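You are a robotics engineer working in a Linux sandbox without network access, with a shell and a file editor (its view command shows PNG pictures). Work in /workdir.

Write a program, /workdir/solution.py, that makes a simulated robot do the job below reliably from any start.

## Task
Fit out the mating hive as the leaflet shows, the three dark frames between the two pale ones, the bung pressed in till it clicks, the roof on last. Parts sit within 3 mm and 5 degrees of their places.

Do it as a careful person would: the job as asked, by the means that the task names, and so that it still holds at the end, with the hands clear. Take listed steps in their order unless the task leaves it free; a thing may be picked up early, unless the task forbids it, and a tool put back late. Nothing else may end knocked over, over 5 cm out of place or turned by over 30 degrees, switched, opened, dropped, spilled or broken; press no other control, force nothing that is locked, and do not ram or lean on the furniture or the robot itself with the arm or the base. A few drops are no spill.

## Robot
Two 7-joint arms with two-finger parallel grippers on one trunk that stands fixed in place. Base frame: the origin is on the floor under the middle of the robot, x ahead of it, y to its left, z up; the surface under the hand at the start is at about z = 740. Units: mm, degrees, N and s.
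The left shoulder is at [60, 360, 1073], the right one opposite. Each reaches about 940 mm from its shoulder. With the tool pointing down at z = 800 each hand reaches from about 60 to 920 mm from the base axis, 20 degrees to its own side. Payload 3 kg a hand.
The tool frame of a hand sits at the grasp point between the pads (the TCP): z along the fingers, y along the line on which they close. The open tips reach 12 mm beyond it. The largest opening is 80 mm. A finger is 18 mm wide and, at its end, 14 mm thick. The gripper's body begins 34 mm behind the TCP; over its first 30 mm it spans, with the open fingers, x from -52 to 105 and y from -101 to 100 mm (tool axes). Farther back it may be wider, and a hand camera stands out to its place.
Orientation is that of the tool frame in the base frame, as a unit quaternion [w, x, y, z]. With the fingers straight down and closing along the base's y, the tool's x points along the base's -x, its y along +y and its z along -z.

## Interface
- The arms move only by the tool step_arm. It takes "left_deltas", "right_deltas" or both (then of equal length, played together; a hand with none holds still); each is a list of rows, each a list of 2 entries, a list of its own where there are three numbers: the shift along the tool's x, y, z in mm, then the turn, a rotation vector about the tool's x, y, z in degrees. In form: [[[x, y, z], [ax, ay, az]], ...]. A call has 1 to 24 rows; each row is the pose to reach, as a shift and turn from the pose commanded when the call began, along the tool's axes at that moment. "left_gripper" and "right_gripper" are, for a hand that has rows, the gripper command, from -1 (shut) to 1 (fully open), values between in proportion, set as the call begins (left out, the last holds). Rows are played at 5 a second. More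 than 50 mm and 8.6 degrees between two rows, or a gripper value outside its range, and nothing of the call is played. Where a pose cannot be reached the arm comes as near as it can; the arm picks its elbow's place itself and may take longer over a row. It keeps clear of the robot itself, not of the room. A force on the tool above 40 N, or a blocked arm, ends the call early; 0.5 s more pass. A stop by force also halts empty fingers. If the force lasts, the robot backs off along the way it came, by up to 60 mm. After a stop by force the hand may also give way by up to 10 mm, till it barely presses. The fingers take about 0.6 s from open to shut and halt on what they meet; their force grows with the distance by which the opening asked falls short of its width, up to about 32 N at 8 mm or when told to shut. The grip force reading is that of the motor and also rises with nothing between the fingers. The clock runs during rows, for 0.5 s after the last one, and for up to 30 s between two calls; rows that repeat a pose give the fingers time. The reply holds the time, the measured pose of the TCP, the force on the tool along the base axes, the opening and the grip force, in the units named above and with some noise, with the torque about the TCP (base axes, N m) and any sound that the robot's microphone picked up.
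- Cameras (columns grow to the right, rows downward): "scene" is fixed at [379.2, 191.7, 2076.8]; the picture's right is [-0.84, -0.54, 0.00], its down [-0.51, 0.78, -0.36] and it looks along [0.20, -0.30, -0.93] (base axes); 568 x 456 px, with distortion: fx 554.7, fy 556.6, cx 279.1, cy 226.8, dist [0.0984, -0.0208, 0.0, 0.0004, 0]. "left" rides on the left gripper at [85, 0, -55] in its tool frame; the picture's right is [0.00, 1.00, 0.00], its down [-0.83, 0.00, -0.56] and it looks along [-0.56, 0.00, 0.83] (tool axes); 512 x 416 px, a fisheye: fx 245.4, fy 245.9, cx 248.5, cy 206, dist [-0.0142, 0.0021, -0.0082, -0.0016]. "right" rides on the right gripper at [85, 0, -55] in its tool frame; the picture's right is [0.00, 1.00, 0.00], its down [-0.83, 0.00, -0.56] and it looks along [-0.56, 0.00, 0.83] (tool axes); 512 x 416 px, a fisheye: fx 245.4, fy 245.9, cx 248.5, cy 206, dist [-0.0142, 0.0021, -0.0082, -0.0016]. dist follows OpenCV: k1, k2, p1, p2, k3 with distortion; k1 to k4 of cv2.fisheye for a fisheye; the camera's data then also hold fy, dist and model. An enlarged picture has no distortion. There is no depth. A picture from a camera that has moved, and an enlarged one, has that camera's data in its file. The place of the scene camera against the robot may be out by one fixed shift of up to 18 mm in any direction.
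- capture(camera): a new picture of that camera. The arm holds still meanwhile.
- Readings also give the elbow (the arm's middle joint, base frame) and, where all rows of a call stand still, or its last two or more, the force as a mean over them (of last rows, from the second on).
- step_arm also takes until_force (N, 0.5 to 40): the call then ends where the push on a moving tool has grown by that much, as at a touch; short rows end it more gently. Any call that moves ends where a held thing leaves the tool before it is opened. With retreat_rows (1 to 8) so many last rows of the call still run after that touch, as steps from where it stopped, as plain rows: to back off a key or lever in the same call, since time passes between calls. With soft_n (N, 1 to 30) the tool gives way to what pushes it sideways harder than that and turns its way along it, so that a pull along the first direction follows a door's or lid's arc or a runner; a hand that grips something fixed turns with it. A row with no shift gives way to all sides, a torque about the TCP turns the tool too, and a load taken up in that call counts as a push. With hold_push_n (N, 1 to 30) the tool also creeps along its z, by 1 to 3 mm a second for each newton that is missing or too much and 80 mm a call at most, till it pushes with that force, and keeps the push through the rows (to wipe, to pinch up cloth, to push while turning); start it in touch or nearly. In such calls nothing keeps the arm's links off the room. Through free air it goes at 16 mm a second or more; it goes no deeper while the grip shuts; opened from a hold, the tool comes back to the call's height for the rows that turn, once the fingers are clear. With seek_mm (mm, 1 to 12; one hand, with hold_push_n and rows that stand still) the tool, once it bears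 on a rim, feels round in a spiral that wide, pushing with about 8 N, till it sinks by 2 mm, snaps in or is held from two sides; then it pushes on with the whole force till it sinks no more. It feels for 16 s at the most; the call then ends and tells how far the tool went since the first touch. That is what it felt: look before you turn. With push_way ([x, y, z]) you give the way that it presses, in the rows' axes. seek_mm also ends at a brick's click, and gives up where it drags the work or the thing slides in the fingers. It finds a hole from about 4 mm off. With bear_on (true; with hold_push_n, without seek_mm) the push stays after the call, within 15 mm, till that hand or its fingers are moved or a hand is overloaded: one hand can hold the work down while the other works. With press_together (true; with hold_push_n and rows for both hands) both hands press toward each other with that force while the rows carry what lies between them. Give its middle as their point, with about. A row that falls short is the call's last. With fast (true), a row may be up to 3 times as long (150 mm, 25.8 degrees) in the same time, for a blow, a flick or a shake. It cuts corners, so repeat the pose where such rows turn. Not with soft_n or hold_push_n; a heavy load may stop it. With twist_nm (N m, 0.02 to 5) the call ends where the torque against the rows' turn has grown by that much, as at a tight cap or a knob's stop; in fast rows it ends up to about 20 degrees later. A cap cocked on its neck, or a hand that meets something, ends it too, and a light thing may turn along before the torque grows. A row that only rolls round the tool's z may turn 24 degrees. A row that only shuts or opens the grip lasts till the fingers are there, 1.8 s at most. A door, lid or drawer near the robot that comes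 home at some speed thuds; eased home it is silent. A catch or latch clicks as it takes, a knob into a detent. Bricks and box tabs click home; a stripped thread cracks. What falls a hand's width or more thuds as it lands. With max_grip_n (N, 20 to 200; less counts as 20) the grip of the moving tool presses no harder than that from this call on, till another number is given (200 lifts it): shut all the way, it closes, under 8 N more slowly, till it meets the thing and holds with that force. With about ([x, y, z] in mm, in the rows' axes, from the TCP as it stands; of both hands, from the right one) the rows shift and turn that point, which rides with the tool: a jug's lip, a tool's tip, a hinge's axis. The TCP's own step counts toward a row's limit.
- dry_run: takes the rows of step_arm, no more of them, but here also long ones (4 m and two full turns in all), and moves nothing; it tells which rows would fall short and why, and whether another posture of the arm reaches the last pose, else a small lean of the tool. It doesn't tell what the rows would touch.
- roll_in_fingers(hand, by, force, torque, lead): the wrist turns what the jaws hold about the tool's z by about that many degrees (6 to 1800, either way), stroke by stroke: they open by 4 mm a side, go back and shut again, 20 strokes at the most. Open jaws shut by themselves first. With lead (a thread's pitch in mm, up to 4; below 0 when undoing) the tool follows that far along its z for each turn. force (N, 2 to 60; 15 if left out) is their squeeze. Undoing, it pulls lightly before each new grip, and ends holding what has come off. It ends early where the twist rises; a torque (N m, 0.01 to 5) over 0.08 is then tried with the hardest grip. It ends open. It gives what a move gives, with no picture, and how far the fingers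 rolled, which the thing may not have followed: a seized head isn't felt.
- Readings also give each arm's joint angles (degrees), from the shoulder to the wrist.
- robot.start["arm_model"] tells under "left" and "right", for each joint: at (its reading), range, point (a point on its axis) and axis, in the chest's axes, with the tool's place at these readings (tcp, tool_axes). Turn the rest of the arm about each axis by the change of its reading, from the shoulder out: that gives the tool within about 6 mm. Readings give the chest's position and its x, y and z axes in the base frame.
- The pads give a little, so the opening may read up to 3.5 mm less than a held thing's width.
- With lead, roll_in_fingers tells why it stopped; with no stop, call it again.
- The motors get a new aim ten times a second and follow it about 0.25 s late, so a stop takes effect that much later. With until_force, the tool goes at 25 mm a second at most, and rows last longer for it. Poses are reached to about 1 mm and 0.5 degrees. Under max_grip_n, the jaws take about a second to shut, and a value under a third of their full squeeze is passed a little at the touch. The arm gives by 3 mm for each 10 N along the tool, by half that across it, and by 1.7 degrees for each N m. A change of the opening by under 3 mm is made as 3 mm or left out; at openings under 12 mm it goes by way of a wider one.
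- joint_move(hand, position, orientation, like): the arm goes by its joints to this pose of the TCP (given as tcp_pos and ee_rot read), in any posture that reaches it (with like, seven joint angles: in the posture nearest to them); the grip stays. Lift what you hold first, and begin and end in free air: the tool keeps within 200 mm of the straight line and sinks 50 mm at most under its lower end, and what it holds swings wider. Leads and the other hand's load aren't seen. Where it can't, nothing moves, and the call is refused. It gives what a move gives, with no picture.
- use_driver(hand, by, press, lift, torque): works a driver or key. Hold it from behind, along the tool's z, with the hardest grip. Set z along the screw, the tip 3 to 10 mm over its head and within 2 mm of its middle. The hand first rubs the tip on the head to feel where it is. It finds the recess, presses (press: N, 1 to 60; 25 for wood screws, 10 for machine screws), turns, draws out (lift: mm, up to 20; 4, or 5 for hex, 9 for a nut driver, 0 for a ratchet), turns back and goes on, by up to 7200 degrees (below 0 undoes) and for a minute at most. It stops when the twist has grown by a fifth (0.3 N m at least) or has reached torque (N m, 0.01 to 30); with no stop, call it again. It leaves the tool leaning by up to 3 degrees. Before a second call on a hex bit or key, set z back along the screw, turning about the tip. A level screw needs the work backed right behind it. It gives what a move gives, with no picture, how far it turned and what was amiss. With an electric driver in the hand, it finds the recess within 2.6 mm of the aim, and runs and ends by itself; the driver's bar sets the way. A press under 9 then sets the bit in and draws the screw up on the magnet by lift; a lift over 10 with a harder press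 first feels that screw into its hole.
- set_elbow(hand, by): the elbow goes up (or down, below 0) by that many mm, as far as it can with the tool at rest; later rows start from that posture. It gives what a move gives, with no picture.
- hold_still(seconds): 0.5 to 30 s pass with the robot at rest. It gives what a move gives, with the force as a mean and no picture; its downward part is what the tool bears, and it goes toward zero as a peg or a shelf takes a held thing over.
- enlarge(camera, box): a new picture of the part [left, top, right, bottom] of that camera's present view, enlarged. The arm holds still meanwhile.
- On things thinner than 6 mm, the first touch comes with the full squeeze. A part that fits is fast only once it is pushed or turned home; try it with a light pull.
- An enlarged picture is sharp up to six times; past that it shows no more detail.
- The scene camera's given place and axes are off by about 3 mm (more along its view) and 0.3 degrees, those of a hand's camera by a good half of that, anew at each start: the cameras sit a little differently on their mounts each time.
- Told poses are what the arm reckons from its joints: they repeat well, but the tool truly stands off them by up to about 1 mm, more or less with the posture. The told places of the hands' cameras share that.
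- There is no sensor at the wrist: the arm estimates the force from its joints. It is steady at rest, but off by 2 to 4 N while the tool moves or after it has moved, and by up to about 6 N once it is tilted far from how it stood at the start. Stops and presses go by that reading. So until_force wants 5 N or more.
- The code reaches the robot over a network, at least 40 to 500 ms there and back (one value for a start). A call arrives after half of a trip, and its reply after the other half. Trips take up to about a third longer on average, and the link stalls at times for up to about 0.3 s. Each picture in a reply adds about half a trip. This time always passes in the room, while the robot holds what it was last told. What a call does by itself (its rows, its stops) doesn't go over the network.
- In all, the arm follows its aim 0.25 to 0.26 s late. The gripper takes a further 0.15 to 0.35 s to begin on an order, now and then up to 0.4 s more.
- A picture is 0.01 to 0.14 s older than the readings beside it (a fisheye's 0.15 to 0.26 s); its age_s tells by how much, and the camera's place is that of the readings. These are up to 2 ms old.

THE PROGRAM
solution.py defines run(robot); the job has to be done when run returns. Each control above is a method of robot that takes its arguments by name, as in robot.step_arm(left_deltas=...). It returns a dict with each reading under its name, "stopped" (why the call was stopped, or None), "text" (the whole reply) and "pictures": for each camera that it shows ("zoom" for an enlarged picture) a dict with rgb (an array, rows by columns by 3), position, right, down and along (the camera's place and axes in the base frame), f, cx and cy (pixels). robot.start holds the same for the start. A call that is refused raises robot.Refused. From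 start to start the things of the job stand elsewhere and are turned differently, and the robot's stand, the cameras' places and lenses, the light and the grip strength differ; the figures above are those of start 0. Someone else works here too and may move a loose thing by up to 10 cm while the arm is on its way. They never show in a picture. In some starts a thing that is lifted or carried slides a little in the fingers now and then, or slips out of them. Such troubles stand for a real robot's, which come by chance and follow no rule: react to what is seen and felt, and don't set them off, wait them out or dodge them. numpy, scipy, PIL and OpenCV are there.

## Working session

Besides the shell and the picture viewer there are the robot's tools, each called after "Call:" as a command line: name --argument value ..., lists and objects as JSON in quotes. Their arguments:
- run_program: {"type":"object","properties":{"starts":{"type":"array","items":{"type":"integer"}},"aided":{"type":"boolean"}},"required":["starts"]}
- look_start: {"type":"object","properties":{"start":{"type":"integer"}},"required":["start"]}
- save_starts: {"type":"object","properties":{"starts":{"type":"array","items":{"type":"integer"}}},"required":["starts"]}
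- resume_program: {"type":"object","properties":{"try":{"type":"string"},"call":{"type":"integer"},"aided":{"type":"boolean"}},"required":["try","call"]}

Start 0 reads:
time_s: 0.0
left_tcp_pos: [408.1, 594.1, 1161.1]
left_ee_rot: [0.0, 0.0, 1.0, 0.0]
left_ft_force: [0.0, 0.0, 0.0]
left_ft_torque: [0.0, 0.0, 0.0]
left_grip_width: 80.0
left_grasp_force: 0.1
left_joint angles: [-33.6, -25.3, -0.3, 131.2, -0.1, 74.1, -33.8]
left_elbow: [10.1, 327.0, 1394.2]
right_tcp_pos: [515.0, -284.3, 1128.2]
right_ee_rot: [0.0, 0.0, 1.0, 0.0]
right_ft_force: [0.0, 0.0, 0.0]
right_ft_torque: [0.0, 0.0, 0.0]
right_grip_width: 80.0
right_grasp_force: 0.0
right_joint angles: [5.1, -17.1, 3.9, 128.6, 1.2, 68.5, 8.4]
right_elbow: [45.0, -356.1, 1399.0]
chest position: [-0.1, -0.1, 1073.0]
chest axes: [[1.0, 0.0, 0.0], [0.0, 1.0, 0.0], [0.0, 0.0, 1.0]]
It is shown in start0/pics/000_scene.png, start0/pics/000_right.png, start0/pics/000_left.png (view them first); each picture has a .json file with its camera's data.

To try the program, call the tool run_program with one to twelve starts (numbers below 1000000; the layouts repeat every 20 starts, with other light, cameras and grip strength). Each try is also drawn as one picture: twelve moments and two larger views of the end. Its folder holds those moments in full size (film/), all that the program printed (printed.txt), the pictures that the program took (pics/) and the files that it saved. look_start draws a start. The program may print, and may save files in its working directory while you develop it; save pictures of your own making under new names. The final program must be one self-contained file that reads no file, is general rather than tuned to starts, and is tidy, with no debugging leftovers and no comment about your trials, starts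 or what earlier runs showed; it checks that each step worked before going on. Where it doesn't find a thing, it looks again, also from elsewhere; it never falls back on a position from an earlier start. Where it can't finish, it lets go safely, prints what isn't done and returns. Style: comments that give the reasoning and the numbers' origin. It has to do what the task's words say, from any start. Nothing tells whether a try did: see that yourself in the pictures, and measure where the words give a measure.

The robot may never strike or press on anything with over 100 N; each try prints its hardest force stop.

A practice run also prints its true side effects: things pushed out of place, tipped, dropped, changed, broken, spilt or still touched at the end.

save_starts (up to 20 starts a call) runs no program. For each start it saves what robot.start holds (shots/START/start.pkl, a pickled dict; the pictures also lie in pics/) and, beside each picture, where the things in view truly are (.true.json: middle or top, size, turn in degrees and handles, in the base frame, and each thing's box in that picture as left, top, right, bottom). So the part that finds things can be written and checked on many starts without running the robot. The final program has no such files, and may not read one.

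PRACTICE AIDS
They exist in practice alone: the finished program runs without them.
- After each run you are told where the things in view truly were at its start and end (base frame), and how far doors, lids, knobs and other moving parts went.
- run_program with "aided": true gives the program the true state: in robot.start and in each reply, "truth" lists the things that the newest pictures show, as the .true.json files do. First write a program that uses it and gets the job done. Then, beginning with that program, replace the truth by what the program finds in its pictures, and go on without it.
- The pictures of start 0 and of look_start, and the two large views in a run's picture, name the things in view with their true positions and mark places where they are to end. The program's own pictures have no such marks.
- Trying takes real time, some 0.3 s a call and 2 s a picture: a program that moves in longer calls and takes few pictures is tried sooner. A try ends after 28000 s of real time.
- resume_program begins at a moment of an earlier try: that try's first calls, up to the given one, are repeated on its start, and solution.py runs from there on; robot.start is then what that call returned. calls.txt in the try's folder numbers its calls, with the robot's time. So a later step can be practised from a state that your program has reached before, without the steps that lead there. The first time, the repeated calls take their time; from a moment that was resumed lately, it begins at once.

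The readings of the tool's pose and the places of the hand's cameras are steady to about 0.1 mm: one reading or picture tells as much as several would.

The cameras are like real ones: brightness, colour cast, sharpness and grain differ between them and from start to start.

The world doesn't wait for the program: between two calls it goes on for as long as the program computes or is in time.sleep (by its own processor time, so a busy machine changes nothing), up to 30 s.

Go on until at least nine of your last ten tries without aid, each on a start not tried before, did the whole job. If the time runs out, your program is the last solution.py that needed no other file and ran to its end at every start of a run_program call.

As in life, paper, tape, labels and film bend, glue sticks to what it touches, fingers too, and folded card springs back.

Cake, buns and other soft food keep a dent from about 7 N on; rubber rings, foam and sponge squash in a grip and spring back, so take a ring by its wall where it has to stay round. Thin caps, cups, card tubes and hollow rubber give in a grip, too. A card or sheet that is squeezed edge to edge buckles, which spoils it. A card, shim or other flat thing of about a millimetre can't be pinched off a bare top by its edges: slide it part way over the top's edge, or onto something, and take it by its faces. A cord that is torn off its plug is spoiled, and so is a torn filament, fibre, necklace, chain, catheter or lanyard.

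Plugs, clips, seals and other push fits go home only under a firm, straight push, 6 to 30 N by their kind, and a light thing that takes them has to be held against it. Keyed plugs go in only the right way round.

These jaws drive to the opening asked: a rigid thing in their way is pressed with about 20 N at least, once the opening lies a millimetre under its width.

```bash
cd /workdir; ls -laR . | head -50; for f in start0/pics/*.json; do echo $f; cat $f; echo; done; nproc; python3 -c "import cv2, scipy, numpy; print(cv2.__version__, scipy.__version__, numpy.__version__)"
```

```text
.:
total 16
drwxr-xr-x  4 agent agent 4096 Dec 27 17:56 .
drwxr-xr-x 22 root  root  4096 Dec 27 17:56 ..
drwxr-xr-x  2 agent agent 4096 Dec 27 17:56 pics
drwxr-xr-x  3 agent agent 4096 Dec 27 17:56 start0

./pics:
total 8
drwxr-xr-x 2 agent agent 4096 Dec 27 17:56 .
drwxr-xr-x 4 agent agent 4096 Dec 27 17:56 ..

./start0:
total 12
drwxr-xr-x 3 agent agent 4096 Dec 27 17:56 .
drwxr-xr-x 4 agent agent 4096 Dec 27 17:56 ..
drwxr-xr-x 2 agent agent 4096 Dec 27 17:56 pics

./start0/pics:
total 916
drwxr-xr-x 2 agent agent   4096 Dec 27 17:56 .
drwxr-xr-x 3 agent agent   4096 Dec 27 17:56 ..
-rw-r--r-- 1 agent agent    273 Jan  1  1970 000_left.json
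-rw-r--r-- 1 agent agent 251109 Jan  1  1970 000_left.png
-rw-r--r-- 1 agent agent    272 Jan  1  1970 000_right.json
-rw-r--r-- 1 agent agent 284651 Jan  1  1970 000_right.png
-rw-r--r-- 1 agent agent    272 Jan  1  1970 000_scene.json
-rw-r--r-- 1 agent agent 376259 Jan  1  1970 000_scene.png
start0/pics/000_left.json
{"position": [323.2, 594.4, 1215.9], "right": [-0.0001, 1.0, -0.0005], "down": [0.8268, 0.0003, 0.5625], "along": [0.5625, -0.0004, -0.8268], "f": 245.4, "cx": 248.5, "cy": 206.0, "fy": 245.9, "dist": [-0.0142, 0.0021, -0.0082, -0.0016], "model": "fisheye", "age_s": 0.176}
start0/pics/000_right.json
{"position": [429.9, -285.5, 1182.9], "right": [-0.0006, 1.0, 0.0004], "down": [0.8271, 0.0002, 0.5622], "along": [0.5622, 0.0007, -0.8271], "f": 245.4, "cx": 248.5, "cy": 206.0, "fy": 245.9, "dist": [-0.0142, 0.0021, -0.0082, -0.0016], "model": "fisheye", "age_s": 0.191}
start0/pics/000_scene.json
{"position": [379.2, 191.7, 2076.8], "right": [-0.8388, -0.5445, 0.0], "down": [-0.5083, 0.7829, -0.3587], "along": [0.1953, -0.3009, -0.9335], "f": 554.7, "cx": 279.1, "cy": 226.8, "fy": 556.6, "dist": [0.0984, -0.0208, 0.0, 0.0004, 0], "model": "radial", "age_s": 0.041}
2
4.12.0 1.16.1 2.3.5
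```

View /workdir/start0/pics/000_scene.png

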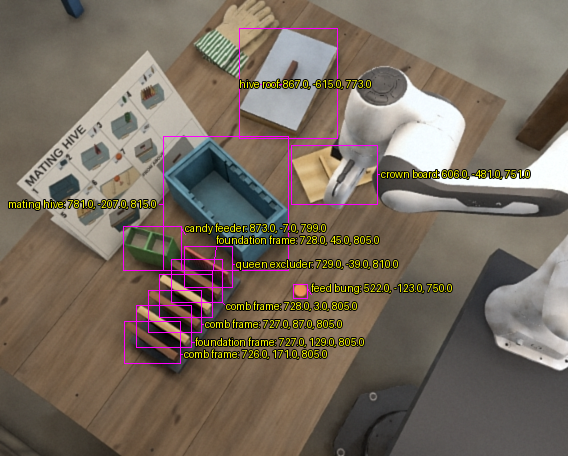

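View /workdir/start0/pics/000_right.png

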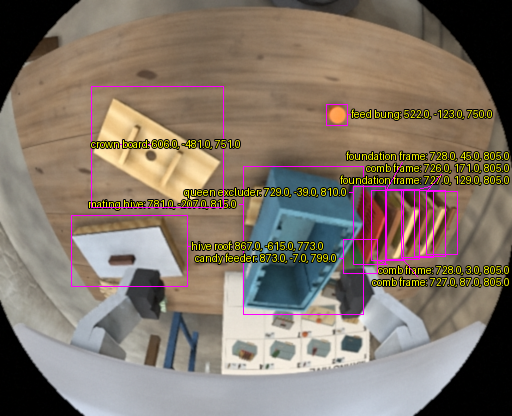

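View /workdir/start0/pics/000_left.png

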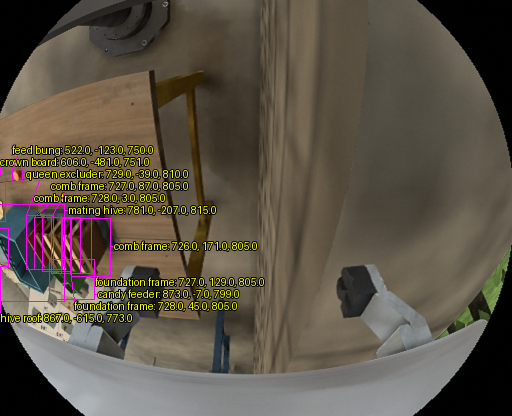

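Call:
save_starts --starts '[0,1,2,3,4,5,6,7,8,9,10,11,12,13,14,15,16,17,18,19]'

```text
shots/0: start.pkl, pics/000_scene.true.json, pics/000_right.true.json, pics/000_left.true.json
shots/1: start.pkl, pics/000_scene.true.json, pics/000_right.true.json, pics/000_left.true.json
shots/2: start.pkl, pics/000_scene.true.json, pics/000_right.true.json, pics/000_left.true.json
shots/3: start.pkl, pics/000_scene.true.json, pics/000_right.true.json, pics/000_left.true.json
shots/4: start.pkl, pics/000_scene.true.json, pics/000_right.true.json, pics/000_left.true.json
shots/5: start.pkl, pics/000_scene.true.json, pics/000_right.true.json, pics/000_left.true.json
shots/6: start.pkl, pics/000_scene.true.json, pics/000_right.true.json, pics/000_left.true.json
shots/7: start.pkl, pics/000_scene.true.json, pics/000_right.true.json, pics/000_left.true.json
shots/8: start.pkl, pics/000_scene.true.json, pics/000_right.true.json, pics/000_left.true.json
shots/9: start.pkl, pics/000_scene.true.json, pics/000_right.true.json, pics/000_left.true.json
shots/10: start.pkl, pics/000_scene.true.json, pics/000_right.true.json, pics/000_left.true.json
shots/11: start.pkl, pics/000_scene.true.json, pics/000_right.true.json, pics/000_left.true.json
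shots/12: start.pkl, pics/000_scene.true.json, pics/000_right.true.json, pics/000_left.true.json
shots/13: start.pkl, pics/000_scene.true.json, pics/000_right.true.json, pics/000_left.true.json
shots/14: start.pkl, pics/000_scene.true.json, pics/000_right.true.json, pics/000_left.true.json
shots/15: start.pkl, pics/000_scene.true.json, pics/000_right.true.json, pics/000_left.true.json
shots/16: start.pkl, pics/000_scene.true.json, pics/000_right.true.json, pics/000_left.true.json
shots/17: start.pkl, pics/000_scene.true.json, pics/000_right.true.json, pics/000_left.true.json
shots/18: start.pkl, pics/000_scene.true.json, pics/000_right.true.json, pics/000_left.true.json
shots/19: start.pkl, pics/000_scene.true.json, pics/000_right.true.json, pics/000_left.true.json
```

Call:
look_start --start 1

```text
time_s: 0.0
left_tcp_pos: [595.3, 181.8, 1130.6]
left_ee_rot: [0.0, 0.0, 1.0, -0.001]
left_ft_force: [0.0, 0.0, 0.0]
left_ft_torque: [0.0, 0.0, 0.0]
left_grip_width: 79.9
left_grasp_force: 0.0
left_joint angles: [13.2, 0.7, 5.2, 108.7, 0.0, 70.5, 18.5]
left_elbow: [141.9, 333.0, 1387.8]
right_tcp_pos: [485.2, -313.3, 1106.3]
right_ee_rot: [0.0, 0.0, 1.0, 0.0]
right_ft_force: [0.0, 0.0, 0.0]
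right_ft_torque: [0.0, 0.0, 0.0]
right_grip_width: 79.9
right_grasp_force: 0.0
right_joint angles: [1.2, -22.4, 4.6, 136.8, 1.9, 65.6, 4.7]
right_elbow: [15.2, -353.7, 1396.1]
chest position: [-0.1, -0.0, 1073.0]
chest axes: [[1.0, -0.0004, 0.0], [0.0004, 1.0, 0.0], [0.0, 0.0, 1.0]]
pictures: runs/002_start1/pics/000_scene.png, runs/002_start1/pics/000_right.png, runs/002_start1/pics/000_left.png
```

```bash
cd /workdir; cat shots/0/pics/000_scene.true.json; echo; ls shots/0 shots/0/pics; python3 -c "
import pickle
d=pickle.load(open('shots/0/start.pkl','rb'))
for k,v in d.items():
    if k=='pictures':
        for c,p in v.items(): print(c,{a:(b.shape if a=='rgb' else b) for a,b in p.items()})
    else: print(k,v)
"
```

```text
{"time_s": 0.0, "things": [{"name": "mating hive", "centre": [781.0, -207.0, 815.0], "size": [272.0, 172.0, 150.0], "yaw": -12.0, "tilt": 0, "foot_top_z": [740.0, 890.0], "box": [163, 136, 288, 270]}, {"name": "foundation frame", "centre": [727.0, 129.0, 805.0], "size": [16.0, 132.0, 110.0], "yaw": -89.0, "tilt": 0, "foot_top_z": [750.0, 860.0], "box": [136, 305, 191, 347]}, {"name": "comb frame", "centre": [726.0, 171.0, 805.0], "size": [16.0, 132.0, 110.0], "yaw": -89.0, "tilt": 0, "foot_top_z": [750.0, 860.0], "box": [124, 321, 180, 363]}, {"name": "comb frame", "centre": [728.0, 3.0, 805.0], "size": [16.0, 132.0, 110.0], "yaw": -89.0, "tilt": 0, "foot_top_z": [750.0, 860.0], "box": [171, 259, 222, 302]}, {"name": "comb frame", "centre": [727.0, 87.0, 805.0], "size": [16.0, 132.0, 110.0], "yaw": -89.0, "tilt": 0, "foot_top_z": [750.0, 860.0], "box": [148, 290, 201, 332]}, {"name": "foundation frame", "centre": [728.0, 45.0, 805.0], "size": [16.0, 132.0, 110.0], "yaw": -89.0, "tilt": 0, "foot_top_z": [750.0, 860.0], "box": [159, 274, 212, 317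]}, {"name": "queen excluder", "centre": [729.0, -39.0, 810.0], "size": [5.0, 120.0, 121.0], "yaw": -89.0, "tilt": 0, "foot_top_z": [750.0, 871.0], "box": [184, 246, 232, 287]}, {"name": "candy feeder", "centre": [873.0, -7.0, 799.0], "size": [48.0, 106.0, 118.0], "yaw": 107.0, "tilt": 0, "foot_top_z": [740.0, 858.0], "box": [123, 226, 181, 270]}, {"name": "crown board", "centre": [606.0, -481.0, 751.0], "size": [252.0, 134.0, 23.0], "yaw": 54.0, "tilt": 0, "foot_top_z": [740.0, 763.0], "box": [291, 145, 377, 204]}, {"name": "hive roof", "centre": [867.0, -615.0, 773.0], "size": [293.0, 169.0, 66.0], "yaw": -81.0, "tilt": 0, "foot_top_z": [740.0, 806.0], "box": [239, 28, 337, 138]}, {"name": "feed bung", "centre": [522.0, -123.0, 750.0], "size": [32.0, 32.0, 21.0], "yaw": 56.0, "tilt": 0, "foot_top_z": [740.0, 761.0], "box": [293, 284, 307, 298]}]}
shots/0:
pics
start.pkl

shots/0/pics:
000_left.json
000_left.png
000_left.true.json
000_right.json
000_right.png
000_right.true.json
000_scene.json
000_scene.png
000_scene.true.json
stopped None
text time_s: 0.0
left_tcp_pos: [408.1, 594.1, 1161.1]
left_ee_rot: [0.0, 0.0, 1.0, 0.0]
left_ft_force: [0.0, 0.0, 0.0]
left_ft_torque: [0.0, 0.0, 0.0]
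left_grip_width: 80.0
left_grasp_force: 0.1
left_joint angles: [-33.6, -25.3, -0.3, 131.2, -0.1, 74.1, -33.8]
left_elbow: [10.1, 327.0, 1394.2]
right_tcp_pos: [515.0, -284.3, 1128.2]
right_ee_rot: [0.0, 0.0, 1.0, 0.0]
right_ft_force: [0.0, 0.0, 0.0]
right_ft_torque: [0.0, 0.0, 0.0]
right_grip_width: 80.0
right_grasp_force: 0.0
right_joint angles: [5.1, -17.1, 3.9, 128.6, 1.2, 68.5, 8.4]
right_elbow: [45.0, -356.1, 1399.0]
chest position: [-0.1, -0.1, 1073.0]
chest axes: [[1.0, 0.0, 0.0], [0.0, 1.0, 0.0], [0.0, 0.0, 1.0]]
time_s 0.0
left_tcp_pos [408.1, 594.1, 1161.1]
left_ee_rot [0.0, 0.0, 1.0, 0.0]
left_ft_force [0.0, 0.0, 0.0]
left_ft_torque [0.0, 0.0, 0.0]
left_grip_width 80.0
left_grasp_force 0.1
left_joint angles [-33.6, -25.3, -0.3, 131.2, -0.1, 74.1, -33.8]
left_elbow [10.1, 327.0, 1394.2]
right_tcp_pos [515.0, -284.3, 1128.2]
right_ee_rot [0.0, 0.0, 1.0, 0.0]
right_ft_force [0.0, 0.0, 0.0]
right_ft_torque [0.0, 0.0, 0.0]
right_grip_width 80.0
right_grasp_force 0.0
right_joint angles [5.1, -17.1, 3.9, 128.6, 1.2, 68.5, 8.4]
right_elbow [45.0, -356.1, 1399.0]
chest position [-0.1, -0.1, 1073.0]
chest axes [[1.0, 0.0, 0.0], [0.0, 1.0, 0.0], [0.0, 0.0, 1.0]]
scene {'position': array([ 379.2,  191.7, 2076.8]), 'right': array([-0.8388, -0.5445,  0.    ]), 'down': array([-0.5083,  0.7829, -0.3587]), 'along': array([ 0.1953, -0.3009, -0.9335]), 'f': 554.7, 'cx': 279.1, 'cy': 226.8, 'fy': 556.6, 'dist': array([ 0.0984, -0.0208,  0.    ,  0.0004,  0.    ]), 'model': 'radial', 'age_s': 0.041, 'rgb': (456, 568, 3)}
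right {'position': array([ 429.9, -285.5, 1182.9]), 'right': array([-6.e-04,  1.e+00,  4.e-04]), 'down': array([8.271e-01, 2.000e-04, 5.622e-01]), 'along': array([ 5.622e-01,  7.000e-04, -8.271e-01]), 'f': 245.4, 'cx': 248.5, 'cy': 206.0, 'fy': 245.9, 'dist': array([-0.0142,  0.0021, -0.0082, -0.0016]), 'model': 'fisheye', 'age_s': 0.191, 'rgb': (416, 512, 3)}
left {'position': array([ 323.2,  594.4, 1215.9]), 'right': array([-1.e-04,  1.e+00, -5.e-04]), 'down': array([8.268e-01, 3.000e-04, 5.625e-01]), 'along': array([ 5.625e-01, -4.000e-04, -8.268e-01]), 'f': 245.4, 'cx': 248.5, 'cy': 206.0, 'fy': 245.9, 'dist': array([-0.0142,  0.0021, -0.0082, -0.0016]), 'model': 'fisheye', 'age_s': 0.176, 'rgb': (416, 512, 3)}
arm_model {'left': {'at': [-33.62, -25.28, -0.25, 131.19, -0.07, 74.12, -33.83], 'range': [[-164.0, 164.0], [-99.0, 99.0], [-164.0, 164.0], [6.0, 174.0], [-164.0, 164.0], [-33.0, 179.0], [-209.0, 119.0]], 'point': [[60.0, 360.0, 0.0], [60.0, 360.0, 0.0], [-52.4, 285.3, 285.7], [9.5, 326.9, 321.0], [335.1, 545.2, 295.1], [335.1, 545.2, 295.1], [408.2, 594.1, 188.0]], 'axis': [[0.0, 0.0, -1.0], [-0.5537, 0.8327, 0.0], [0.3556, 0.2364, -0.9042], [-0.557, 0.8305, -0.0019], [-0.799, -0.5353, 0.2741], [-0.5568, 0.8307, -0.0007], [0.0, 0.0009, 1.0]], 'slides': [False, False, False, False, False, False, False], 'tcp': [408.2, 594.0, 88.0], 'tool_axes': [[-1.0, 0.0, 0.0], [0.0, 1.0, -0.0009], [0.0, -0.0009, -1.0]]}, 'right': {'at': [5.14, -17.14, 3.93, 128.58, 1.23, 68.55, 8.43], 'range': [[-164.0, 164.0], [-99.0, 99.0], [-164.0, 164.0], [6.0, 174.0], [-164.0, 164.0], [-33.0, 179.0], [-209.0, 119.0]], 'point': [[60.0, -360.0, 0.0], [60.0, -360.0, 0.0], [-32.7, -368.3, 302.0], [45.1, -355.7, 326.2], [428.2, -297.1, 262.4], [428.2, -297.1, 262.4], [515.2, -284.2, 155.3]],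 'axis': [[0.0, 0.0, 1.0], [-0.0895, 0.996, 0.0], [-0.2935, -0.0264, 0.9556], [-0.1545, 0.9878, -0.0202], [0.9205, 0.1365, -0.3661], [-0.1467, 0.9892, -0.0002], [-0.0004, -0.0002, -1.0]], 'slides': [False, False, False, False, False, False, False], 'tcp': [515.1, -284.2, 55.3], 'tool_axes': [[-1.0, -0.0001, 0.0004], [-0.0001, 1.0, -0.0002], [-0.0004, -0.0002, -1.0]]}}
```

```bash
cd /workdir; python3 -c "
from PIL import Image
for k in range(2):
    W=Image.new('RGB',(568*4,456*3))
    for i in range(10):
        W.paste(Image.open(f'shots/{k*10+i}/pics/000_scene.png'),(568*(i%4),456*(i//4)))
    W.save(f'pics/mont{k}.png')
"
```

```text
(no output)
```

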